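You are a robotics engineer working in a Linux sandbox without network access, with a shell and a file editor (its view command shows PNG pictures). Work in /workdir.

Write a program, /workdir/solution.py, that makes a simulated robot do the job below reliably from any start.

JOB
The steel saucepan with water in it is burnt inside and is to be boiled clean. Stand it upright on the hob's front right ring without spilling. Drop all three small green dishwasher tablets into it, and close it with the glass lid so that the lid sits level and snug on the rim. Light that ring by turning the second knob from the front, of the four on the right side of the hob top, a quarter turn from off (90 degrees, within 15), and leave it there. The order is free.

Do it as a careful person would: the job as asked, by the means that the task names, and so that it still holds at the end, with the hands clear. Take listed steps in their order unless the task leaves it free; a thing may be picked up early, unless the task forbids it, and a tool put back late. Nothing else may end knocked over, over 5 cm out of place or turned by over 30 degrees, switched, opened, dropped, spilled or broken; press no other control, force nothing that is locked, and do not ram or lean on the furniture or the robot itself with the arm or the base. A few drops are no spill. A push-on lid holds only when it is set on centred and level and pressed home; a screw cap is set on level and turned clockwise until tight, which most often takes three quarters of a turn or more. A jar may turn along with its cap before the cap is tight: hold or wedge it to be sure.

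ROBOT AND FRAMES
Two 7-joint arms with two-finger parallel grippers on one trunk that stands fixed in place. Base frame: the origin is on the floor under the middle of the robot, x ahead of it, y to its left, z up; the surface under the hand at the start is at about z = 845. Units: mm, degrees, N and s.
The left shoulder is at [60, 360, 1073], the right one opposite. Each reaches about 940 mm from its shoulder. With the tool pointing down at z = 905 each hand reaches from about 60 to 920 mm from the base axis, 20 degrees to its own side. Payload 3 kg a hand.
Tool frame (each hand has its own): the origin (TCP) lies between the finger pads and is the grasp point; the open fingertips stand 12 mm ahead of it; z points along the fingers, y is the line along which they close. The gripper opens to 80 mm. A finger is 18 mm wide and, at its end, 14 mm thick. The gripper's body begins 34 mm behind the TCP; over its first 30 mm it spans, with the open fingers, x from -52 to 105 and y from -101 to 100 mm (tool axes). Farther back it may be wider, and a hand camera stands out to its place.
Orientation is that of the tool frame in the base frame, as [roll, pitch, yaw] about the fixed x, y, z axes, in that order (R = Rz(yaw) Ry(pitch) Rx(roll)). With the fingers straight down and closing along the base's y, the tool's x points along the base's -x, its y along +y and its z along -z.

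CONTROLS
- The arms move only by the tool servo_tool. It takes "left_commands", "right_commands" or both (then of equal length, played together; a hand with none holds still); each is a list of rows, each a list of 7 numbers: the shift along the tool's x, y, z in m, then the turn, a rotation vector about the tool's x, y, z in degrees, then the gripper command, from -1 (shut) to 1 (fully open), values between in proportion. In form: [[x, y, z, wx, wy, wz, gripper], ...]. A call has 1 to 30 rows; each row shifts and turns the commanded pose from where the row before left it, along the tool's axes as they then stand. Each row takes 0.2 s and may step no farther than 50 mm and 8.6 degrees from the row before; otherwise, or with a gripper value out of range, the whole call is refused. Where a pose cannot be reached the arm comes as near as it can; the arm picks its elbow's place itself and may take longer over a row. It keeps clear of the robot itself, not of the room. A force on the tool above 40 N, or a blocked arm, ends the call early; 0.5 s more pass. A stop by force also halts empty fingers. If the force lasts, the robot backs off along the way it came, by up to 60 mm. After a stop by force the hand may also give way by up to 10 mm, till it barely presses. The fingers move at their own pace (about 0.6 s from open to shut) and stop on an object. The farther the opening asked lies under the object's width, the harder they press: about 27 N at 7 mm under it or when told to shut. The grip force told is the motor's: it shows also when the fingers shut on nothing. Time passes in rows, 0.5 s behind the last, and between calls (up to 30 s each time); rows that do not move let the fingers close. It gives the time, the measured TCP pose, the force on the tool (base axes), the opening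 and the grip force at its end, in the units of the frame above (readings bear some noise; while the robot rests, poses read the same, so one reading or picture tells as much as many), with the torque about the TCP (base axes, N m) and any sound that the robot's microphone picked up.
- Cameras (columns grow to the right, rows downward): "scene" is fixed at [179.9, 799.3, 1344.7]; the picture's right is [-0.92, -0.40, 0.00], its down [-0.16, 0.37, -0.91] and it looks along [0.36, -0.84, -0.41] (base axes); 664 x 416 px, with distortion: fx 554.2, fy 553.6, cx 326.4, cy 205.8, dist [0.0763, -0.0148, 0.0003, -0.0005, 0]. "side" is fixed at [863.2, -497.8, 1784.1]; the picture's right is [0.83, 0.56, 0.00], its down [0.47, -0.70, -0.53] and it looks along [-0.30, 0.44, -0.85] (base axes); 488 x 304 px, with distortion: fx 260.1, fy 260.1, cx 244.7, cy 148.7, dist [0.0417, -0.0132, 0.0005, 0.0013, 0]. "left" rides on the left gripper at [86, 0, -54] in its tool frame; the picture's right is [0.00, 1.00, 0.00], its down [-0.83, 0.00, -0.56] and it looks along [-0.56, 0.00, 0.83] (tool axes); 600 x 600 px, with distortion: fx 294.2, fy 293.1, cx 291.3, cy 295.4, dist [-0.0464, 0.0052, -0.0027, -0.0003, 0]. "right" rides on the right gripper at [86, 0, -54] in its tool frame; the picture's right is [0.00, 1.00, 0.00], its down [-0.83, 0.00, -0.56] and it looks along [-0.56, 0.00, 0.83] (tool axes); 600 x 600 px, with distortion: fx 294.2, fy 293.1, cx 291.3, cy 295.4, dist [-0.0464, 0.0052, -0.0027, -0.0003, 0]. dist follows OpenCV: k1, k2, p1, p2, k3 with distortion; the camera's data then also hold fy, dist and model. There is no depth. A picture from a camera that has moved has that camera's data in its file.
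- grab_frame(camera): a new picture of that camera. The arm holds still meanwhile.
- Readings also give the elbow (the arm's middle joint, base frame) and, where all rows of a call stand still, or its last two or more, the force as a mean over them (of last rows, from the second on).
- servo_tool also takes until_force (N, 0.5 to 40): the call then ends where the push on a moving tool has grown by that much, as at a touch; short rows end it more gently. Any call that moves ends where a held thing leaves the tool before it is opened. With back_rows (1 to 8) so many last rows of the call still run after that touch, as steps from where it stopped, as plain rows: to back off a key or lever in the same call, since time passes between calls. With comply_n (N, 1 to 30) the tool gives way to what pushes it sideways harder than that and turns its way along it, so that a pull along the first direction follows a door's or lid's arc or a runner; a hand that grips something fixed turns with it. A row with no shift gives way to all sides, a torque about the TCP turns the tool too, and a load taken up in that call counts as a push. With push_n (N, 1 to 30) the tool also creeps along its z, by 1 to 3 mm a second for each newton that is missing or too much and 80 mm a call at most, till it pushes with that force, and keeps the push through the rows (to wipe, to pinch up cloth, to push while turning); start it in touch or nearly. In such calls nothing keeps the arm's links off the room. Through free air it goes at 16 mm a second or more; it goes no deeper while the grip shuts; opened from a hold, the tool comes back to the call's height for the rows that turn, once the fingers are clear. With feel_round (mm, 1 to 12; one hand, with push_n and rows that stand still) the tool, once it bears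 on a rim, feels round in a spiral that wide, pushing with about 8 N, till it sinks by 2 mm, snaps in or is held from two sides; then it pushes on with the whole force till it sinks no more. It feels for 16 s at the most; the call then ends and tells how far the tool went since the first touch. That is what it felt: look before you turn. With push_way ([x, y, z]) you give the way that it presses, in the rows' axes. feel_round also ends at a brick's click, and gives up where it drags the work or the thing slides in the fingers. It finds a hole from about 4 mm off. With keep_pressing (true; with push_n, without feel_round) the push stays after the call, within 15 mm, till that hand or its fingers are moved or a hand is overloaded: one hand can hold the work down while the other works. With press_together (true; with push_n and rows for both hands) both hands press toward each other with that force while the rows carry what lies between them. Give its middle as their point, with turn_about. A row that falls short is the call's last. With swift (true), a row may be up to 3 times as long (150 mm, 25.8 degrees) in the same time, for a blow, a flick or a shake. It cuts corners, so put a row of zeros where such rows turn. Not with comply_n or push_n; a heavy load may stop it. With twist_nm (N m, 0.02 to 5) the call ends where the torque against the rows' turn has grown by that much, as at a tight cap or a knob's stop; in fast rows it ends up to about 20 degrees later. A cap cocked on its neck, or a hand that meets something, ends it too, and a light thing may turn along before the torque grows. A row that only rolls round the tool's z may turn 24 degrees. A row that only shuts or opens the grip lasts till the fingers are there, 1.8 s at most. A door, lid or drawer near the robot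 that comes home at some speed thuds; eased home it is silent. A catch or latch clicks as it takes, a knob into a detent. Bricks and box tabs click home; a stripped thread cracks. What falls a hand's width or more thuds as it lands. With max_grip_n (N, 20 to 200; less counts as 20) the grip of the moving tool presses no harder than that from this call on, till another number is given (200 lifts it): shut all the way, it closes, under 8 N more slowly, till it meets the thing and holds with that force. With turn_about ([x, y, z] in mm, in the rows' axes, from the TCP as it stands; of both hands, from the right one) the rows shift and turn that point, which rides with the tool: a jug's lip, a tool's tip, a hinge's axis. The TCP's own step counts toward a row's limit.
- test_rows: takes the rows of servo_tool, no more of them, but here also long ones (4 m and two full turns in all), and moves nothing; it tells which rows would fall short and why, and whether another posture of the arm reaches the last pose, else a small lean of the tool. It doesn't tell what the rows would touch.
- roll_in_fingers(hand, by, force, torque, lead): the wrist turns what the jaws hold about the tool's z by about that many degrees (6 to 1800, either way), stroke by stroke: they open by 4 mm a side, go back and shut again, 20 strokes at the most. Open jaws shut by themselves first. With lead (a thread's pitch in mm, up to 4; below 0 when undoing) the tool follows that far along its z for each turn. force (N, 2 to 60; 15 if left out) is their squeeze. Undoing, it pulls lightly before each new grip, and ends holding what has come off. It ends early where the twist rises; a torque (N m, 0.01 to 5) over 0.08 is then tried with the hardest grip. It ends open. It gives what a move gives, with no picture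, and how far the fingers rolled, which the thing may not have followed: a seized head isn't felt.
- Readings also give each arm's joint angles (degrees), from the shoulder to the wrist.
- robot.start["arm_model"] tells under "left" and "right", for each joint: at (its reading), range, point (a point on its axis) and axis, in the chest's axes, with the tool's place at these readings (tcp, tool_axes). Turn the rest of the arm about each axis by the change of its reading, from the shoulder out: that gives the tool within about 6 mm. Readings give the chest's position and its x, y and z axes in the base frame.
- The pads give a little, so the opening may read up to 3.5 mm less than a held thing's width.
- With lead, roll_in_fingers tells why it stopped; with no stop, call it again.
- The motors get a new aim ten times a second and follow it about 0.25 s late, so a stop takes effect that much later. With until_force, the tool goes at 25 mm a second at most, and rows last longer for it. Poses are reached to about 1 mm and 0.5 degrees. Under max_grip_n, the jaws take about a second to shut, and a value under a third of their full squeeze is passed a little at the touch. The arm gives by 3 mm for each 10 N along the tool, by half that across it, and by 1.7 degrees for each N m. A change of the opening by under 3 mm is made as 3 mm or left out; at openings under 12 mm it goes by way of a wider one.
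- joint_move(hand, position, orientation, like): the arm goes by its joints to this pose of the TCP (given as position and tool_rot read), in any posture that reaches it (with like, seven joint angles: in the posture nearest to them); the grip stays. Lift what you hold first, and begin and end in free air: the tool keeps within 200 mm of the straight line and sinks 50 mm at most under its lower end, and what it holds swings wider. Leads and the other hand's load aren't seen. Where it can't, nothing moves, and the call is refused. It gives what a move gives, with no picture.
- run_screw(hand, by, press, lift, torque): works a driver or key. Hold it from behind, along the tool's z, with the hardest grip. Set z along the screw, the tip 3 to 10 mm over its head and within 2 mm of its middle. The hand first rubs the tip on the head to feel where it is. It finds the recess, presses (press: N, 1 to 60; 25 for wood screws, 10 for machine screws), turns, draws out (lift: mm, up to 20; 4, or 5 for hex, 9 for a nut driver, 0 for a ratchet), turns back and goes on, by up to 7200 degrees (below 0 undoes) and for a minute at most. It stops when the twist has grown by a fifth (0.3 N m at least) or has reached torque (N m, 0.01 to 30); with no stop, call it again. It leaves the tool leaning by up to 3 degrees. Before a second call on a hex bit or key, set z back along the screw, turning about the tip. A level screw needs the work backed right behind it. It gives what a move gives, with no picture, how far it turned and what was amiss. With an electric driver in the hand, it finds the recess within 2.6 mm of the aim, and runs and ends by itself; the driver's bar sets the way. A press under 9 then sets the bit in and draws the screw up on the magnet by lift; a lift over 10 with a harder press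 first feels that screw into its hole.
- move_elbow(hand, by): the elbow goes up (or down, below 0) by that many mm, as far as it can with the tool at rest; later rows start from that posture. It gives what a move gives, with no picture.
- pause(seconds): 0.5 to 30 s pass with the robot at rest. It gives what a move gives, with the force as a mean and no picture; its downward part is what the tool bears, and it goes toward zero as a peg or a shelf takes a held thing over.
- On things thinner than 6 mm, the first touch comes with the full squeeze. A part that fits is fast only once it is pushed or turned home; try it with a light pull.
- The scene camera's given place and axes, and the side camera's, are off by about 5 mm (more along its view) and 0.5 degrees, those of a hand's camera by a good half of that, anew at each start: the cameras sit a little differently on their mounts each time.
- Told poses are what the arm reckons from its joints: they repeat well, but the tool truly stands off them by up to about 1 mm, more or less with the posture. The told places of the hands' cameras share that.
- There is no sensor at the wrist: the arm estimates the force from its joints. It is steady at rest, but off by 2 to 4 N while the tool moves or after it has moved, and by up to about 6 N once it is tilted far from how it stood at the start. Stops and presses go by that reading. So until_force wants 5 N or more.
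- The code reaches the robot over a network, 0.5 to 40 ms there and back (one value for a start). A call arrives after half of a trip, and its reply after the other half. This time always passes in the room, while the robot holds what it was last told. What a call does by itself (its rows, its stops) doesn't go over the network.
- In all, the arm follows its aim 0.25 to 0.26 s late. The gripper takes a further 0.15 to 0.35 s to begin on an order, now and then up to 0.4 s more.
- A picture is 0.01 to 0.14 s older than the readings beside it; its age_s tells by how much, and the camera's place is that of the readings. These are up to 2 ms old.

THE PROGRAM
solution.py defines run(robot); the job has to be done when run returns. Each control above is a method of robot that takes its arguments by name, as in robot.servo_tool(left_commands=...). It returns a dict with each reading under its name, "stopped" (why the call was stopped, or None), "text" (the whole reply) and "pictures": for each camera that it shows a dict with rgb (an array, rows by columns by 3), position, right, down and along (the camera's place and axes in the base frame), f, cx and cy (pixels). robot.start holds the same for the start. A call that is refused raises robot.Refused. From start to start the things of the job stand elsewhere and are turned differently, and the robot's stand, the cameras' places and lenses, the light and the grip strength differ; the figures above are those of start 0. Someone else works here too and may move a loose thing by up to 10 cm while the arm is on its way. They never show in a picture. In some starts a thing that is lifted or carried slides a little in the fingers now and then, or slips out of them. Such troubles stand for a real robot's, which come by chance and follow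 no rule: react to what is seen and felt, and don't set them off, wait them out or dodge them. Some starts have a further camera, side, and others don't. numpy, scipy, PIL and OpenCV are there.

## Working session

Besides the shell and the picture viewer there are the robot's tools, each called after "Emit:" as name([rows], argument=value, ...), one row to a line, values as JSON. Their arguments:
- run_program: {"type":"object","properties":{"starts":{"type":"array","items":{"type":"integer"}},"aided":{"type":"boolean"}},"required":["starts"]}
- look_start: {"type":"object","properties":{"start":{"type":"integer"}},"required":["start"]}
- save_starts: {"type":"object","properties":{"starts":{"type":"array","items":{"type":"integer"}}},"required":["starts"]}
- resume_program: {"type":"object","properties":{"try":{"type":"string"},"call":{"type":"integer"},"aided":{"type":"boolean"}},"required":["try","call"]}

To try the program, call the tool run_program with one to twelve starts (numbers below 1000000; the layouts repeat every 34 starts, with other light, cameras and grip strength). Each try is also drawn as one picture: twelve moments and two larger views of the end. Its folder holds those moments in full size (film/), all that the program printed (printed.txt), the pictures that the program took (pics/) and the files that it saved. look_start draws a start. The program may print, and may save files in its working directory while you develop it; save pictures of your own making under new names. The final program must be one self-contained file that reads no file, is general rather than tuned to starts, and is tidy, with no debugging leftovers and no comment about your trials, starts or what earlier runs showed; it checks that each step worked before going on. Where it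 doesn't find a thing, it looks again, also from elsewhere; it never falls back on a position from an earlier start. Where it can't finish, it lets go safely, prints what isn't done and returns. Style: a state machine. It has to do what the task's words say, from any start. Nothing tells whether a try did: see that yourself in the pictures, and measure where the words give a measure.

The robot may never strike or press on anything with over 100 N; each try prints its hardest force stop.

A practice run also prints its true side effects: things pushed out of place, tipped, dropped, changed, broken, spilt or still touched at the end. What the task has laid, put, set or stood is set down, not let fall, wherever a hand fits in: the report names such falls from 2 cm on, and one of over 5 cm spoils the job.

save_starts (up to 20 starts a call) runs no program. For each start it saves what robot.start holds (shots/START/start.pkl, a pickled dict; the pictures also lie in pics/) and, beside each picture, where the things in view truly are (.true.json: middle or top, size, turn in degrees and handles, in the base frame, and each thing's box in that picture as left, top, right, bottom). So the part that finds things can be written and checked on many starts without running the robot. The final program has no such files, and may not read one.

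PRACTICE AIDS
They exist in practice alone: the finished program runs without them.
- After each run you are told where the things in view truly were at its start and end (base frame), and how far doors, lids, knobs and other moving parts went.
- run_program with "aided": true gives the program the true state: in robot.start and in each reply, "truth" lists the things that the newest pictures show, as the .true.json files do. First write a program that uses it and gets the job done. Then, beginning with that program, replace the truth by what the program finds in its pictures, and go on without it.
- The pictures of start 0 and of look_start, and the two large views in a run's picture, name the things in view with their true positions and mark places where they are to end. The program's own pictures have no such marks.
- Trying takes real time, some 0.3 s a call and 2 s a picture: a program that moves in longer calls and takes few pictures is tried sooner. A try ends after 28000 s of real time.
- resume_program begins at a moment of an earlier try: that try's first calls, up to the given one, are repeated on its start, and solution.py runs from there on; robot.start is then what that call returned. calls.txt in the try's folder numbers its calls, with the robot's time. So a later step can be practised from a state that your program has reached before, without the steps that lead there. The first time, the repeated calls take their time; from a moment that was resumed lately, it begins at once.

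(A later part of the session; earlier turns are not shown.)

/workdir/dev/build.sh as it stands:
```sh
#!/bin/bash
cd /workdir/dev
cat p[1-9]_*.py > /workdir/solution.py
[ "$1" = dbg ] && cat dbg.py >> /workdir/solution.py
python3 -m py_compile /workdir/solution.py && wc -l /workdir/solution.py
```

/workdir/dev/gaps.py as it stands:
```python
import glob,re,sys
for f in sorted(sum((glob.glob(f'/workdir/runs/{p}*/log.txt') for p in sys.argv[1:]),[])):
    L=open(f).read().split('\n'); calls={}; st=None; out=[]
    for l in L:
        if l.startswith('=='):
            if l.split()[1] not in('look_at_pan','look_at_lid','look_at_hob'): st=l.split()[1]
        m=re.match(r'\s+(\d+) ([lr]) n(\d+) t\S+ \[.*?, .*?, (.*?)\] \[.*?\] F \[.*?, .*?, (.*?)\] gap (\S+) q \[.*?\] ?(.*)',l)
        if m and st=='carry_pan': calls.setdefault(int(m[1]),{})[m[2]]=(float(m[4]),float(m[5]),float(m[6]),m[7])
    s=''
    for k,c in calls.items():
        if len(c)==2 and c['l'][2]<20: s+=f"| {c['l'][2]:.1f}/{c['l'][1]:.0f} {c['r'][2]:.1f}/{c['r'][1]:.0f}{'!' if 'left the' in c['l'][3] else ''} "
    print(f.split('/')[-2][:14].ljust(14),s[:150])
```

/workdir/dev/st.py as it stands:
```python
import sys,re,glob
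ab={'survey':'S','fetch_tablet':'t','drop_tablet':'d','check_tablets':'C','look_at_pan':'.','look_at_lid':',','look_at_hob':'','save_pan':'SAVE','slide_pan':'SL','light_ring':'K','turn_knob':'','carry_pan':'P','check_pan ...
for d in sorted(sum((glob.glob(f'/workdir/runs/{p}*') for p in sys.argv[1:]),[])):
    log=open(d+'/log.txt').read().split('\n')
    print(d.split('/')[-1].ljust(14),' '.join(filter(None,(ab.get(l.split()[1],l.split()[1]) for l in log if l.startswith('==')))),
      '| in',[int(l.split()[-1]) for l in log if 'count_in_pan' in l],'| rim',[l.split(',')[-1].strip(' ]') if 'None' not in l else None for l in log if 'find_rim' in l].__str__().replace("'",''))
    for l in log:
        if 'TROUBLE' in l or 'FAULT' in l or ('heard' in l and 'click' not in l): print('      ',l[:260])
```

Emit:
run_program(starts=[4,12,14,16,17,18,20,22], aided=true)

```text
start 4: the program ran to its end; ended at 359 s after 159 calls; force stops 0; side effects: none; picture: runs/029_start4/film.png
truly, at the start (base frame, mm): saucepan middle [650.0, -383.0, 894.0], turned -90.0 degrees; front right ring top [643.0, 247.0, 893.0], turned -90.0 degrees; dishwasher tablet middle [558.0, -77.0, 852.0], turned 78.0 degrees; dishwasher tablet middle [477.0, -192.0, 852.0], turned 24.0 degrees; dishwasher tablet middle [473.0, -301.0, 852.0], turned -159.0 degrees; saucepan lid middle [700.0, -71.0, 894.0], turned -90.0 degrees; front right hob knob middle [724.0, 74.0, 864.0], turned to 0.0 degrees (shut 0.0, open 160.0); medium burner cap middle [643.0, 247.0, 878.0], turned -90.0 degrees; front left hob knob middle [643.0, 74.0, 864.0], turned to 0.0 degrees (shut 0.0, open 160.0); pan support middle [762.0, 248.0, 871.0], turned -90.0 degrees; back left hob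 knob middle [804.0, 74.0, 864.0], turned to 0.0 degrees (shut 0.0, open 160.0); steel trivet middle [701.0, -71.0, 855.0], turned -90.0 degrees; small burner cap middle [884.0, 251.0, 878.0], turned -90.0 degrees; back right hob knob middle [884.0, 74.0, 864.0], turned to 0.0 degrees (shut 0.0, open 160.0); kettle lid middle [954.0, -284.0, 982.0], turned 110.0 degrees
truly, at the end (base frame, mm): saucepan middle [590.0, 177.0, 942.0], turned -124.0 degrees; front right ring top [643.0, 247.0, 893.0], turned -90.0 degrees; dishwasher tablet middle [640.0, 273.0, 905.0], turned -40.0 degrees; dishwasher tablet middle [691.0, 273.0, 905.0], turned -69.0 degrees; dishwasher tablet middle [642.0, 310.0, 905.0], turned 84.0 degrees; saucepan lid middle [637.0, 245.0, 1009.0], turned -86.0 degrees; front right hob knob middle [724.0, 74.0, 864.0], turned to 88.4 degrees (shut 0.0, open 160.0); large burner cap middle [641.0, 477.0, 878.0], turned -90.0 degrees; mug middle [690.0, -660.0, 892.0], turned -120.0 degrees; pan support middle [762.0, 475.0, 871.0], turned -90.0 degrees
truly, parts that move: front right hob knob turns from 0 (shut) to 160 (open) degrees: 0 at the start, 0 to 88.4 on the way, 88.4 at the end; front left hob knob turns from 0 (shut) to 160 (open) degrees: 0 at the start, 0 to 0.9 on the way, 0.9 at the end; back left hob knob turns from 0 (shut) to 160 (open) degrees: 0 at the start, 0 to 0 on the way, 0 at the end; back right hob knob turns from 0 (shut) to 160 (open) degrees: 0 at the start, 0 to 0 on the way, 0 at the end; top drawer slides from 0 (shut) to 475 (open) mm: 0 at the start, 0 to 0 on the way, 0 at the end; second drawer slides from 0 (shut) to 475 (open) mm: 0 at the start, 0 to 0 on the way, 0 at the end; third drawer slides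 from 0 (shut) to 475 (open) mm: 0 at the start, 0 to 0 on the way, 0 at the end; ignition button slides from 0 (shut) to 3 (open) mm: -0 at the start, -0 to -0 on the way, -0 at the end
carry_pan: the held thing left the tool
The job is done.

start 12: the program ran to its end; ended at 374 s after 166 calls; force stops 0; side effects: hob knob1 was changed; picture: runs/029_start12/film.png
truly, at the start (base frame, mm): saucepan middle [525.0, -363.0, 894.0], turned 90.0 degrees; front right ring top [593.0, 247.0, 893.0], turned -90.0 degrees; dishwasher tablet middle [397.0, -222.0, 852.0], turned 143.0 degrees; dishwasher tablet middle [441.0, -32.0, 852.0], turned 86.0 degrees; dishwasher tablet middle [402.0, -340.0, 852.0], turned -11.0 degrees; saucepan lid middle [650.0, -71.0, 894.0], turned -90.0 degrees; front right hob knob middle [674.0, 74.0, 864.0], turned to 0.0 degrees (shut 0.0, open 160.0); front left hob knob middle [593.0, 74.0, 864.0], turned to 0.0 degrees (shut 0.0, open 160.0); steel trivet middle [651.0, -71.0, 855.0], turned -90.0 degrees; mug middle [640.0, -660.0, 892.0], turned -120.0 degrees; medium burner cap middle [593.0, 247.0, 878.0], turned -90.0 degrees
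truly, at the end (base frame, mm): saucepan middle [543.0, 178.0, 942.0], turned -126.0 degrees; front right ring top [593.0, 247.0, 893.0], turned -90.0 degrees; dishwasher tablet middle [635.0, 277.0, 905.0], turned 169.0 degrees; dishwasher tablet middle [597.0, 278.0, 905.0], turned 98.0 degrees; dishwasher tablet middle [593.0, 307.0, 905.0], turned 98.0 degrees; saucepan lid middle [592.0, 245.0, 1009.0], turned -88.0 degrees; front right hob knob middle [674.0, 74.0, 864.0], turned to 88.9 degrees (shut 0.0, open 160.0); large burner cap middle [591.0, 477.0, 878.0], turned -90.0 degrees; mug middle [640.0, -660.0, 892.0], turned -120.0 degrees; pan support middle [712.0, 474.0, 871.0], turned -90.0 degrees; medium burner cap middle [593.0, 247.0, 878.0], turned -90.0 degrees
truly, parts that move: front right hob knob turns from 0 (shut) to 160 (open) degrees: 0 at the start, 0 to 88.9 on the way, 88.9 at the end; front left hob knob turns from 0 (shut) to 160 (open) degrees: 0 at the start, 0 to 11.2 on the way, 11.2 at the end; back left hob knob turns from 0 (shut) to 160 (open) degrees: 0 at the start, 0 to 0 on the way, 0 at the end; back right hob knob turns from 0 (shut) to 160 (open) degrees: 0 at the start, 0 to 0 on the way, 0 at the end; top drawer slides from 0 (shut) to 475 (open) mm: 0 at the start, 0 to 0 on the way, 0 at the end; oven temperature dial turns from 0 (shut) to 260 (open) degrees: 0 at the start, 0 to 0 on the way, 0 at the end; second drawer slides from 0 (shut) to 475 (open) mm: 0 at the start, 0 to 0 on the way, 0 at the end; third drawer slides from 0 (shut) to 475 (open) mm: 0 at the start, 0 to 0 on the way, 0 at the end
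carry_pan: the held thing left the tool
The job is done.

start 14: the program ran to its end; ended at 369 s after 162 calls; force stops 1, the hardest at 43 N; side effects: none; picture: runs/029_start14/film.png
truly, at the start (base frame, mm): saucepan middle [507.0, -387.0, 894.0], turned -2.0 degrees; front right ring top [593.0, 297.0, 893.0], turned -90.0 degrees; dishwasher tablet middle [511.0, -132.0, 852.0], turned 80.0 degrees; dishwasher tablet middle [547.0, -246.0, 852.0], turned -114.0 degrees; dishwasher tablet middle [695.0, -190.0, 852.0], turned 99.0 degrees; saucepan lid middle [650.0, -21.0, 894.0], turned -90.0 degrees; front right hob knob middle [674.0, 124.0, 864.0], turned to 0.0 degrees (shut 0.0, open 160.0); front left hob knob middle [593.0, 124.0, 864.0], turned to 0.0 degrees (shut 0.0, open 160.0); mug middle [640.0, -610.0, 892.0], turned -120.0 degrees; steel trivet middle [651.0, -21.0, 855.0], turned -90.0 degrees; back left hob knob middle [754.0, 124.0, 864.0], turned to 0.0 degrees (shut 0.0, open 160.0); medium burner cap middle [593.0, 297.0, 878.0], turned -90.0 degrees; top drawer middle [558.0, -410.0, 737.0], slid to 0.0 (shut 0.0, open 475.0)
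truly, at the end (base frame, mm): saucepan middle [542.0, 228.0, 942.0], turned -126.0 degrees; front right ring top [593.0, 297.0, 893.0], turned -90.0 degrees; dishwasher tablet middle [637.0, 299.0, 905.0], turned -3.0 degrees; dishwasher tablet middle [595.0, 321.0, 905.0], turned 174.0 degrees; dishwasher tablet middle [567.0, 273.0, 905.0], turned 89.0 degrees; saucepan lid middle [592.0, 295.0, 1009.0], turned -90.0 degrees; front right hob knob middle [674.0, 124.0, 864.0], turned to 89.5 degrees (shut 0.0, open 160.0); large burner cap middle [591.0, 527.0, 878.0], turned -90.0 degrees; mug middle [640.0, -610.0, 892.0], turned -120.0 degrees; pan support middle [712.0, 525.0, 871.0], turned -90.0 degrees; medium burner cap middle [593.0, 297.0, 878.0], turned -90.0 degrees; cereal bowl middle [650.0, -780.0, 879.0], turned -90.0 degrees
truly, parts that move: front right hob knob turns from 0 (shut) to 160 (open) degrees: 0 at the start, 0 to 89.5 on the way, 89.5 at the end; front left hob knob turns from 0 (shut) to 160 (open) degrees: 0 at the start, 0 to 0 on the way, 0 at the end; back left hob knob turns from 0 (shut) to 160 (open) degrees: 0 at the start, 0 to 0 on the way, 0 at the end; top drawer slides from 0 (shut) to 475 (open) mm: 0 at the start, 0 to 0 on the way, 0 at the end; back right hob knob turns from 0 (shut) to 160 (open) degrees: 0 at the start, 0 to 0 on the way, 0 at the end; ignition button slides from 0 (shut) to 3 (open) mm: -0 at the start, -0 to -0 on the way, -0 at the end; second drawer slides from 0 (shut) to 475 (open) mm: 0 at the start, 0 to 0 on the way, 0 at the end; oven timer dial turns from 0 (shut) to 270 (open) degrees: 0 at the start, 0 to 0 on the way, 0 at the end
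carry_pan: the held thing left the tool
The job is done.

start 16: the program ran to its end; ended at 341 s after 159 calls; force stops 0; side effects: none; picture: runs/029_start16/film.png
truly, at the start (base frame, mm): saucepan middle [564.0, -388.0, 894.0], turned -172.0 degrees; front right ring top [643.0, 247.0, 893.0], turned -90.0 degrees; dishwasher tablet middle [483.0, -22.0, 852.0], turned 63.0 degrees; dishwasher tablet middle [423.0, -213.0, 852.0], turned 61.0 degrees; dishwasher tablet middle [555.0, -141.0, 852.0], turned -170.0 degrees; saucepan lid middle [700.0, -71.0, 894.0], turned -90.0 degrees; front right hob knob middle [724.0, 74.0, 864.0], turned to 0.0 degrees (shut 0.0, open 160.0); medium burner cap middle [643.0, 247.0, 878.0], turned -90.0 degrees; hood visor middle [823.0, 319.0, 1523.0], slid to 0.0 (shut 0.0, open 140.0); mug middle [690.0, -660.0, 892.0], turned -120.0 degrees; front left hob knob middle [643.0, 74.0, 864.0], turned to 0.0 degrees (shut 0.0, open 160.0); pan support middle [762.0, 248.0, 871.0], turned -90.0 degrees; top drawer middle [608.0, -460.0, 737.0], slid to 0.0 (shut 0.0, open 475.0); back left hob knob middle [804.0, 74.0, 864.0], turned to 0.0 degrees (shut 0.0, open 160.0)
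truly, at the end (base frame, mm): saucepan middle [593.0, 178.0, 942.0], turned -125.0 degrees; front right ring top [643.0, 247.0, 893.0], turned -90.0 degrees; dishwasher tablet middle [620.0, 273.0, 905.0], turned 108.0 degrees; dishwasher tablet middle [684.0, 283.0, 905.0], turned 90.0 degrees; dishwasher tablet middle [648.0, 304.0, 905.0], turned -65.0 degrees; saucepan lid middle [640.0, 246.0, 1009.0], turned -90.0 degrees; front right hob knob middle [724.0, 74.0, 864.0], turned to 88.9 degrees (shut 0.0, open 160.0); large burner cap middle [641.0, 477.0, 878.0], turned -90.0 degrees; mug middle [690.0, -660.0, 892.0], turned -120.0 degrees; oven timer dial middle [469.0, 517.0, 756.0], turned to 0.0 degrees (shut 0.0, open 270.0); pan support middle [762.0, 475.0, 871.0], turned -90.0 degrees
truly, parts that move: front right hob knob turns from 0 (shut) to 160 (open) degrees: 0 at the start, 0 to 88.9 on the way, 88.9 at the end; hood visor slides from 0 (shut) to 140 (open) mm: 0 at the start, 0 to 0 on the way, 0 at the end; front left hob knob turns from 0 (shut) to 160 (open) degrees: 0 at the start, 0 to 0 on the way, 0 at the end; top drawer slides from 0 (shut) to 475 (open) mm: 0 at the start, 0 to 0 on the way, 0 at the end; back left hob knob turns from 0 (shut) to 160 (open) degrees: 0 at the start, 0 to 0 on the way, 0 at the end; oven temperature dial turns from 0 (shut) to 260 (open) degrees: 0 at the start, 0 to 0 on the way, 0 at the end; oven mode dial turns from 0 (shut) to 200 (open) degrees: 0 at the start, 0 to 0 on the way, 0 at the end; back right hob knob turns from 0 (shut) to 160 (open) degrees: 0 at the start, 0 to 0 on the way, 0 at the end
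carry_pan: the held thing left the tool
The job is done.

start 17: the program ran to its end; ended at 335 s after 159 calls; force stops 0; side effects: none; picture: runs/029_start17/film.png
truly, at the start (base frame, mm): saucepan middle [575.0, -249.0, 894.0], turned -180.0 degrees; front right ring top [643.0, 347.0, 893.0], turned -90.0 degrees; dishwasher tablet middle [485.0, 18.0, 852.0], turned -21.0 degrees; dishwasher tablet middle [531.0, -87.0, 852.0], turned -66.0 degrees; dishwasher tablet middle [472.0, -91.0, 852.0], turned -92.0 degrees; saucepan lid middle [700.0, 29.0, 894.0], turned -90.0 degrees; front right hob knob middle [724.0, 174.0, 864.0], turned to 0.0 degrees (shut 0.0, open 160.0); front left hob knob middle [643.0, 174.0, 864.0], turned to 0.0 degrees (shut 0.0, open 160.0); medium burner cap middle [643.0, 347.0, 878.0], turned -90.0 degrees; kettle lid middle [954.0, -185.0, 982.0], turned 110.0 degrees; steel trivet middle [701.0, 29.0, 855.0], turned -90.0 degrees; stove kettle middle [960.0, -200.0, 957.0], turned 110.0 degrees; back left hob knob middle [804.0, 174.0, 864.0], turned to 0.0 degrees (shut 0.0, open 160.0); pan support middle [762.0, 348.0, 871.0], turned -90.0 degrees; mug middle [690.0, -560.0, 892.0], turned -120.0 degrees; top drawer middle [608.0, -360.0, 737.0], slid to 0.0 (shut 0.0, open 475.0)
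truly, at the end (base frame, mm): saucepan middle [590.0, 273.0, 942.0], turned -125.0 degrees; front right ring top [643.0, 347.0, 893.0], turned -90.0 degrees; dishwasher tablet middle [626.0, 301.0, 905.0], turned -42.0 degrees; dishwasher tablet middle [628.0, 373.0, 905.0], turned 117.0 degrees; dishwasher tablet middle [682.0, 348.0, 905.0], turned -106.0 degrees; saucepan lid middle [639.0, 341.0, 1009.0], turned -90.0 degrees; front right hob knob middle [724.0, 174.0, 864.0], turned to 89.5 degrees (shut 0.0, open 160.0); large burner cap middle [641.0, 577.0, 878.0], turned -90.0 degrees; mug middle [690.0, -560.0, 892.0], turned -120.0 degrees; medium burner cap middle [643.0, 347.0, 878.0], turned -90.0 degrees; oven mode dial middle [469.0, 453.0, 756.0], turned to 0.0 degrees (shut 0.0, open 200.0); cereal bowl middle [700.0, -730.0, 879.0], turned -90.0 degrees; pan support middle [762.0, 574.0, 871.0], turned -90.0 degrees; oven temperature dial middle [469.0, 386.0, 756.0], turned to 0.0 degrees (shut 0.0, open 260.0)
truly, parts that move: front right hob knob turns from 0 (shut) to 160 (open) degrees: 0 at the start, 0 to 89.5 on the way, 89.5 at the end; front left hob knob turns from 0 (shut) to 160 (open) degrees: 0 at the start, 0 to 0 on the way, 0 at the end; back left hob knob turns from 0 (shut) to 160 (open) degrees: 0 at the start, 0 to 0 on the way, 0 at the end; top drawer slides from 0 (shut) to 475 (open) mm: 0 at the start, 0 to 0 on the way, 0 at the end; oven temperature dial turns from 0 (shut) to 260 (open) degrees: 0 at the start, 0 to 0 on the way, 0 at the end; back right hob knob turns from 0 (shut) to 160 (open) degrees: 0 at the start, 0 to 0 on the way, 0 at the end; oven mode dial turns from 0 (shut) to 200 (open) degrees: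 0 at the start, 0 to 0 on the way, 0 at the end; second drawer slides from 0 (shut) to 475 (open) mm: 0 at the start, 0 to 0 on the way, 0 at the end
carry_pan: the held thing left the tool
The job is done.

start 18: the program ran to its end; ended at 269 s after 129 calls; force stops 0; side effects: none; picture: runs/029_start18/film.png
truly, at the start (base frame, mm): saucepan middle [630.0, -333.0, 894.0], turned -87.0 degrees; front right ring top [643.0, 297.0, 893.0], turned -90.0 degrees; dishwasher tablet middle [499.0, 53.0, 852.0], turned -120.0 degrees; dishwasher tablet middle [480.0, -242.0, 852.0], turned 156.0 degrees; dishwasher tablet middle [531.0, -6.0, 852.0], turned 68.0 degrees; saucepan lid middle [700.0, -21.0, 894.0], turned -90.0 degrees; front right hob knob middle [724.0, 124.0, 864.0], turned to 0.0 degrees (shut 0.0, open 160.0); front left hob knob middle [643.0, 124.0, 864.0], turned to 0.0 degrees (shut 0.0, open 160.0); medium burner cap middle [643.0, 297.0, 878.0], turned -90.0 degrees; steel trivet middle [701.0, -21.0, 855.0], turned -90.0 degrees
truly, at the end (base frame, mm): saucepan middle [581.0, 236.0, 942.0], turned -132.0 degrees; front right ring top [643.0, 297.0, 893.0], turned -90.0 degrees; dishwasher tablet middle [595.0, 249.0, 905.0], turned -131.0 degrees; dishwasher tablet middle [577.0, 284.0, 905.0], turned 104.0 degrees; dishwasher tablet middle [630.0, 255.0, 905.0], turned 51.0 degrees; saucepan lid middle [637.0, 297.0, 1009.0], turned -90.0 degrees; front right hob knob middle [724.0, 124.0, 864.0], turned to 90.2 degrees (shut 0.0, open 160.0); large burner cap middle [641.0, 527.0, 878.0], turned -90.0 degrees; mug middle [690.0, -610.0, 892.0], turned -120.0 degrees; oven timer dial middle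 [469.0, 567.0, 756.0], turned to 0.0 degrees (shut 0.0, open 270.0); medium burner cap middle [643.0, 297.0, 878.0], turned -90.0 degrees; pan support middle [762.0, 526.0, 871.0], turned -90.0 degrees; oven mode dial middle [469.0, 403.0, 756.0], turned to 0.0 degrees (shut 0.0, open 200.0)
truly, parts that move: front right hob knob turns from 0 (shut) to 160 (open) degrees: 0 at the start, 0 to 90.2 on the way, 90.2 at the end; front left hob knob turns from 0 (shut) to 160 (open) degrees: 0 at the start, 0 to 0.4 on the way, 0.4 at the end; back left hob knob turns from 0 (shut) to 160 (open) degrees: 0 at the start, 0 to 0 on the way, 0 at the end; oven temperature dial turns from 0 (shut) to 260 (open) degrees: 0 at the start, 0 to 0 on the way, 0 at the end; back right hob knob turns from 0 (shut) to 160 (open) degrees: 0 at the start, 0 to 0 on the way, 0 at the end; oven timer dial turns from 0 (shut) to 270 (open) degrees: 0 at the start, 0 to 0 on the way, 0 at the end; oven mode dial turns from 0 (shut) to 200 (open) degrees: 0 at the start, 0 to 0 on the way, 0 at the end; top drawer slides from 0 (shut) to 475 (open) mm: 0 at the start, 0 to 0 on the way, 0 at the end
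carry_pan: the held thing left the tool
The job is done.

start 20: the program ran to its end; ended at 313 s after 147 calls; force stops 0; side effects: none; picture: runs/029_start20/film.png
truly, at the start (base frame, mm): saucepan middle [600.0, -333.0, 894.0], turned -90.0 degrees; front right ring top [593.0, 297.0, 893.0], turned -90.0 degrees; dishwasher tablet middle [427.0, 143.0, 852.0], turned 79.0 degrees; dishwasher tablet middle [414.0, -267.0, 852.0], turned 34.0 degrees; dishwasher tablet middle [402.0, -206.0, 852.0], turned 134.0 degrees; saucepan lid middle [650.0, -21.0, 894.0], turned -90.0 degrees; front right hob knob middle [674.0, 124.0, 864.0], turned to 0.0 degrees (shut 0.0, open 160.0); medium burner cap middle [593.0, 297.0, 878.0], turned -90.0 degrees; front left hob knob middle [593.0, 124.0, 864.0], turned to 0.0 degrees (shut 0.0, open 160.0); pan support middle [712.0, 298.0, 871.0], turned -90.0 degrees; back left hob knob middle [754.0, 124.0, 864.0], turned to 0.0 degrees (shut 0.0, open 160.0); small burner cap middle [834.0, 301.0, 878.0], turned -90.0 degrees; steel trivet middle [651.0, -21.0, 855.0], turned -90.0 degrees; back right hob knob middle [834.0, 124.0, 864.0], turned to 0.0 degrees (shut 0.0, open 160.0); kettle lid middle [904.0, -235.0, 982.0], turned 110.0 degrees
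truly, at the end (base frame, mm): saucepan middle [543.0, 225.0, 942.0], turned -125.0 degrees; front right ring top [593.0, 297.0, 893.0], turned -90.0 degrees; dishwasher tablet middle [556.0, 248.0, 905.0], turned -4.0 degrees; dishwasher tablet middle [534.0, 279.0, 905.0], turned -67.0 degrees; dishwasher tablet middle [592.0, 237.0, 905.0], turned 148.0 degrees; saucepan lid middle [590.0, 293.0, 1009.0], turned -90.0 degrees; front right hob knob middle [674.0, 124.0, 864.0], turned to 89.5 degrees (shut 0.0, open 160.0); large burner cap middle [591.0, 527.0, 878.0], turned -90.0 degrees; mug middle [640.0, -610.0, 892.0], turned -120.0 degrees; pan support middle [712.0, 524.0, 871.0], turned -90.0 degrees; medium burner cap middle [593.0, 297.0, 878.0], turned -90.0 degrees; cereal bowl middle [650.0, -780.0, 879.0], turned -90.0 degrees
truly, parts that move: front right hob knob turns from 0 (shut) to 160 (open) degrees: 0 at the start, 0 to 89.5 on the way, 89.5 at the end; front left hob knob turns from 0 (shut) to 160 (open) degrees: 0 at the start, 0 to 0 on the way, 0 at the end; back left hob knob turns from 0 (shut) to 160 (open) degrees: 0 at the start, 0 to 0 on the way, 0 at the end; back right hob knob turns from 0 (shut) to 160 (open) degrees: 0 at the start, 0 to 0 on the way, 0 at the end; ignition button slides from 0 (shut) to 3 (open) mm: -0 at the start, -0 to -0 on the way, -0 at the end; second drawer slides from 0 (shut) to 475 (open) mm: 0 at the start, 0 to 0 on the way, 0 at the end; third drawer slides from 0 (shut) to 475 (open) mm: 0 at the start, 0 to 0 on the way, 0 at the end; oven mode dial turns from 0 (shut) to 200 (open) degrees: 0 at the start, 0 to 0 on the way, 0 at the end
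carry_pan: the held thing left the tool
The job is done.

start 22: the program ran to its end; ended at 390 s after 179 calls; force stops 0; side effects: none; picture: runs/029_start22/film.png
truly, at the start (base frame, mm): saucepan middle [600.0, -333.0, 894.0], turned -90.0 degrees; front right ring top [593.0, 297.0, 893.0], turned -90.0 degrees; dishwasher tablet middle [513.0, -126.0, 852.0], turned -122.0 degrees; dishwasher tablet middle [382.0, -205.0, 852.0], turned 125.0 degrees; dishwasher tablet middle [434.0, -244.0, 852.0], turned -171.0 degrees; saucepan lid middle [650.0, -21.0, 894.0], turned -90.0 degrees; front right hob knob middle [674.0, 124.0, 864.0], turned to 0.0 degrees (shut 0.0, open 160.0); medium burner cap middle [593.0, 297.0, 878.0], turned -90.0 degrees; front left hob knob middle [593.0, 124.0, 864.0], turned to 0.0 degrees (shut 0.0, open 160.0); pan support middle [712.0, 298.0, 871.0], turned -90.0 degrees; back left hob knob middle [754.0, 124.0, 864.0], turned to 0.0 degrees (shut 0.0, open 160.0); back right hob knob middle [834.0, 124.0, 864.0], turned to 0.0 degrees (shut 0.0, open 160.0); small burner cap middle [834.0, 301.0, 878.0], turned -90.0 degrees; steel trivet middle [651.0, -21.0, 855.0], turned -90.0 degrees; ignition button middle [900.0, 124.0, 859.0], slid to -0.0 (shut 0.0, open 3.0); kettle lid middle [904.0, -234.0, 982.0], turned 110.0 degrees
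truly, at the end (base frame, mm): saucepan middle [539.0, 226.0, 942.0], turned -124.0 degrees; front right ring top [593.0, 297.0, 893.0], turned -90.0 degrees; dishwasher tablet middle [578.0, 343.0, 905.0], turned -162.0 degrees; dishwasher tablet middle [566.0, 281.0, 905.0], turned 77.0 degrees; dishwasher tablet middle [634.0, 314.0, 905.0], turned 176.0 degrees; saucepan lid middle [585.0, 294.0, 1009.0], turned -8.0 degrees; front right hob knob middle [674.0, 124.0, 864.0], turned to 92.2 degrees (shut 0.0, open 160.0); large burner cap middle [591.0, 527.0, 878.0], turned -90.0 degrees; mug middle [640.0, -610.0, 892.0], turned -120.0 degrees; pan support middle [712.0, 525.0, 871.0], turned -90.0 degrees; oven timer dial middle [419.0, 567.0, 756.0], turned to 0.0 degrees (shut 0.0, open 270.0); medium burner cap middle [593.0, 297.0, 878.0], turned -90.0 degrees; cereal bowl middle [650.0, -780.0, 879.0], turned -90.0 degrees; oven mode dial middle [419.0, 403.0, 756.0], turned to 0.0 degrees (shut 0.0, open 200.0)
truly, parts that move: front right hob knob turns from 0 (shut) to 160 (open) degrees: 0 at the start, 0 to 92.2 on the way, 92.2 at the end; front left hob knob turns from 0 (shut) to 160 (open) degrees: 0 at the start, 0 to 0 on the way, -0 at the end; back left hob knob turns from 0 (shut) to 160 (open) degrees: 0 at the start, 0 to 0 on the way, 0 at the end; back right hob knob turns from 0 (shut) to 160 (open) degrees: 0 at the start, 0 to 0 on the way, 0 at the end; ignition button slides from 0 (shut) to 3 (open) mm: -0 at the start, -0 to -0 on the way, -0 at the end; oven timer dial turns from 0 (shut) to 270 (open) degrees: 0 at the start, 0 to 0 on the way, 0 at the end; oven mode dial turns from 0 (shut) to 200 (open) degrees: 0 at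 the start, 0 to 0 on the way, 0 at the end; top drawer slides from 0 (shut) to 475 (open) mm: 0 at the start, 0 to 0 on the way, 0 at the end
carry_pan: stopped in row 7 (left hand): the held thing left the tool; the commanded pose is now the measured one
place_lid: stopped in row 8 (left hand): the held thing left the tool; the commanded pose is now the measured one
The job is done.
```

```bash
cd /workdir/dev; python3 st.py 029 | cut -c1-200 | grep -v "FAULT planned" | sed 's/, (.dishwasher.*//' ; python3 gaps.py 029; grep -B4 -A8 "row 7 (left hand): the held" ../runs/029_start22/log.txt | cut -c1-130 | sed 's/ q \[.*//' | head -16;  grep -A8 "FAULT now" ../runs/029_start14/log.txt | cut -c1-230 | sed 's/ q \[[^]]*\]//'
```

```text
029_start12    S t d t d t d C . SL . . K P , . SAVE !R S P , . p L , l c F | in [0, 3, 3] | rim [0.46, 0.5, 0.57, 0.88, 0.85, 0.86, 0.84, 0.78, 0.85, 0.58]
       FAULT now [('saucepan', [475.0, 25.0, 944.0], 9)
          TROUBLE the held thing left the tool
029_start14    S t d t d t d C . SL . . K P , . SAVE !R S P , . p L , l c F | in [0, 3, 3] | rim [0.42, 0.55, 0.48, 0.89, 0.84, 0.81, 0.84, 0.74, 0.86, 0.59]
       FAULT now [('saucepan', [517.0, 129.0, 952.0], 4)
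          TROUBLE the held thing left the tool
029_start16    S t d t d t d C . SL . . K P , . SAVE !R S P , . p L , l c F | in [0, 3, 4] | rim [0.59, 0.42, 0.51, 0.88, 0.88, 0.87, 0.86, 0.87, 0.82, 0.71]
       FAULT now [('saucepan', [489.0, -196.0, 931.0], 16)
          TROUBLE the held thing left the tool
029_start17    S t d t d t d C . SL . . K P , . SAVE !R S P , . p L , l c F | in [0, 3, 3] | rim [0.51, 0.58, 0.49, 0.92, 0.92, 0.89, 0.9, 0.93, 0.85, 0.76]
       FAULT now [('saucepan', [503.0, -56.0, 926.0], 11)
          TROUBLE the held thing left the tool
029_start18    S t d t d t d C . K P , . SAVE !R S p L , l c F | in [0, 3, 3] | rim [0.43, 0.53, 0.42, 0.86, 0.65, 0.85, 0.61]
       FAULT now [('saucepan', [529.0, 20.0, 889.0], 22)
          TROUBLE the held thing left the tool
029_start20    S t d t d t d C . K P , . SAVE !R S P , . p L , l c F | in [0, 3, 3] | rim [0.49, 0.41, 0.48, 0.83, 0.78, 0.76, 0.86, 0.6]
       FAULT now [('saucepan', [528.0, -162.0, 897.0], 22)
          TROUBLE the held thing left the tool
029_start22    S t d t d t d C . K P , . SAVE !R S P , . p L , l !R S p L , l c F | in [0, 3, 3, 3] | rim [0.45, 0.48, 0.47, 0.83, 0.75, 0.8, 0.88, 0.86, 0.63]
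       FAULT now [('saucepan', [545.0, -262.0, 926.0], 12)
          TROUBLE stopped in row 7 (left hand): the held thing left the tool; the commanded pose is now the measured one
         136 l n11 t296.8 [606.9, 184.2, 1109.9] [180.0, 0.1, 105.1] F [0.9, -0.1, -0.2] gap 0.0 q [2, 3, 16, 109, -1, 68, -56] stopped in row 8 (left hand): the held thing left the tool; the commande
          TROUBLE stopped in row 8 (left hand): the held thing left the tool; the commanded pose is now the measured one
029_start4     S t d t d t d C . SL . . K P , . SAVE !R S P , . p L , l c F | in [0, 3, 3] | rim [0.55, 0.48, 0.4, 0.87, 0.77, 0.8, 0.74, 0.76, 0.82, 0.68]
       FAULT now [('saucepan', [520.0, -2.0, 937.0], 13)
          TROUBLE the held thing left the tool
029_start12    | 5.2/-6 23.8/-6 | 5.2/-2 23.8/-5 | 0.0/0 23.9/-3! | 5.1/-6 23.8/-7 | 5.1/-5 23.8/-6 | 4.9/-4 23.8/-5 | 4.9/-3 23.8/-4 
029_start14    | 5.1/-4 23.7/-8 | 5.1/-3 23.7/-8 | 9.0/1 23.7/-5! | 5.1/-4 23.7/-5 | 5.1/-6 23.7/-6 | 5.1/-3 23.7/-7 | 5.1/-3 23.7/-4 
029_start16    | 5.3/-4 23.6/-5 | 0.0/2 24.1/-5! | 5.1/-5 23.8/-4 | 5.1/-4 23.8/-5 | 5.1/-4 23.8/-5 | 5.0/-2 23.8/-3 
029_start17    | 5.0/-4 23.8/-6 | 7.0/-9 0.0/0! | 5.0/-5 23.8/-5 | 5.0/-5 23.8/-4 | 5.0/-6 23.8/-2 | 5.0/-3 23.8/-3 
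029_start18    | 5.1/-8 23.6/-5 | 5.1/-5 23.6/-5 | 10.4/-11 0.0/0! 
029_start20    | 5.0/-5 23.8/-6 | 11.2/-9 0.0/-1! | 5.0/-6 23.8/-7 | 5.0/-4 23.8/-6 | 5.0/-5 23.8/-4 | 5.0/-1 23.8/-2 
029_start22    | 5.0/-4 23.8/-7 | 0.0/-0 23.8/-1! | 5.0/-4 23.8/-6 | 5.0/-5 23.8/-6 | 5.0/-5 23.8/-6 | 5.0/-0 23.8/-3 
029_start4     | 5.6/-10 23.9/-4 | 5.3/-7 23.9/-5 | 0.0/-1 23.9/-1! | 5.6/-7 23.9/-4 | 5.3/-8 23.9/-6 | 5.3/-6 23.9/-3 | 5.0/-1 23.9/-4 
  76 l n1 t155.3 [600.7, -168.1, 922.6] [-179.3, 19.8, 179.2] F [-3.3, 0.4, 0.5] gap 5.0
  77 r n1 t156.7 [600.0, -437.9, 928.0] [180.0, 0.0, -90.3] F [0.2, 2.2, 0.2] gap 23.8
  78 l n5 t158.2 [601.3, -167.9, 941.1] [-179.0, 19.6, 178.7] F [-2.9, 2.1, -4.0] gap 5.0
  78 r n5 t158.2 [599.8, -437.9, 947.4] [180.0, 0.0, -90.6] F [2.3, 2.5, -7.0] gap 23.8
  79 l n20 t160.3 [561.4, -79.6, 981.9] [-179.9, 20.2, 174.1] F [0.0, 3.1, -0.4] gap 0.0
  79 r n20 t160.3 [529.9, -353.5, 986.3] [-179.5, -0.4, -96.8] F [-1.3, -1.0, -1.3] gap 23.8
== save_pan 160.3
FAULT now [('saucepan', [545.0, -262.0, 926.0], 12), ('dishwasher tablet', [525.0, -141.0, 863.0], 12), ('dishwasher tablet', [544
  80 l n9 t164.3 [561.8, -84.0, 1019.5] [-179.9, 20.1, 174.1] F [0.6, 2.6, -0.5] gap 0.0
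  80 r n9 t164.3 [533.6, -355.1, 984.3] [-179.7, -0.1, -96.1] F [-1.2, 2.5, -2.0] gap 23.8
  81 r n17 t165.8 [533.5, -359.0, 975.5] [-179.5, -0.3, -96.3] F [0.5, -0.8, -1.2] gap 23.8
   TROUBLE stopped in row 7 (left hand): the held thing left the tool; the commanded pose is now the measured one
== recover 165.8
== free_hands 165.8
  82 l n1 t166.9 [561.9, -84.2, 1019.4] [-179.9, 20.1, 174.1] F [0.6, 2.5, -0.8] gap 30.0
  83 r n1 t168.1 [534.3, -358.2, 976.7] [-179.5, -0.3, -96.3] F [0.9, 1.3, 0.3] gap 53.8
FAULT now [('saucepan', [517.0, 129.0, 952.0], 4), ('dishwasher tablet', [598.0, 208.0, 909.0], 4), ('dishwasher tablet', [556.0, 224.0, 909.0], 4), ('dishwasher tablet', [534.0, 175.0, 912.0], 4), ('saucepan lid', [650.0, -21.0, 
  93 l n23 t202.3 [600.1, 278.0, 988.4] [-178.9, 19.6, 149.8] F [0.5, 2.4, 0.7] gap 9.0 the held thing left the tool
  93 r n23 t202.3 [467.3, 39.5, 993.3] [-179.9, 0.0, -119.2] F [0.5, -2.5, -4.9] gap 23.7 the held thing left the tool
== save_pan 202.3
  94 l n30 t208.9 [483.2, -93.0, 945.3] [179.1, 20.9, -179.4] F [1.1, 8.4, 3.4] gap 7.8 
  94 r n30 t208.9 [467.7, -364.7, 954.7] [179.7, 0.4, -91.2] F [2.4, -7.3, -3.9] gap 23.7 
  95 l n10 t211.4 [455.8, -223.8, 945.4] [179.8, 21.7, -169.1] F [-1.8, 20.4, 20.2] gap 7.5 
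  95 r n10 t211.4 [482.5, -495.2, 946.9] [-179.8, 0.2, -81.9] F [2.8, -13.2, -6.6] gap 24.0 
  96 l n1 t212.3 [442.9, -225.8, 943.9] [-179.6, 20.2, -170.7] F [7.1, 17.0, 28.2] gap 8.1 
```

```bash
cd /workdir/dev; ./build.sh dbg
```

```text
1424 /workdir/solution.py
```

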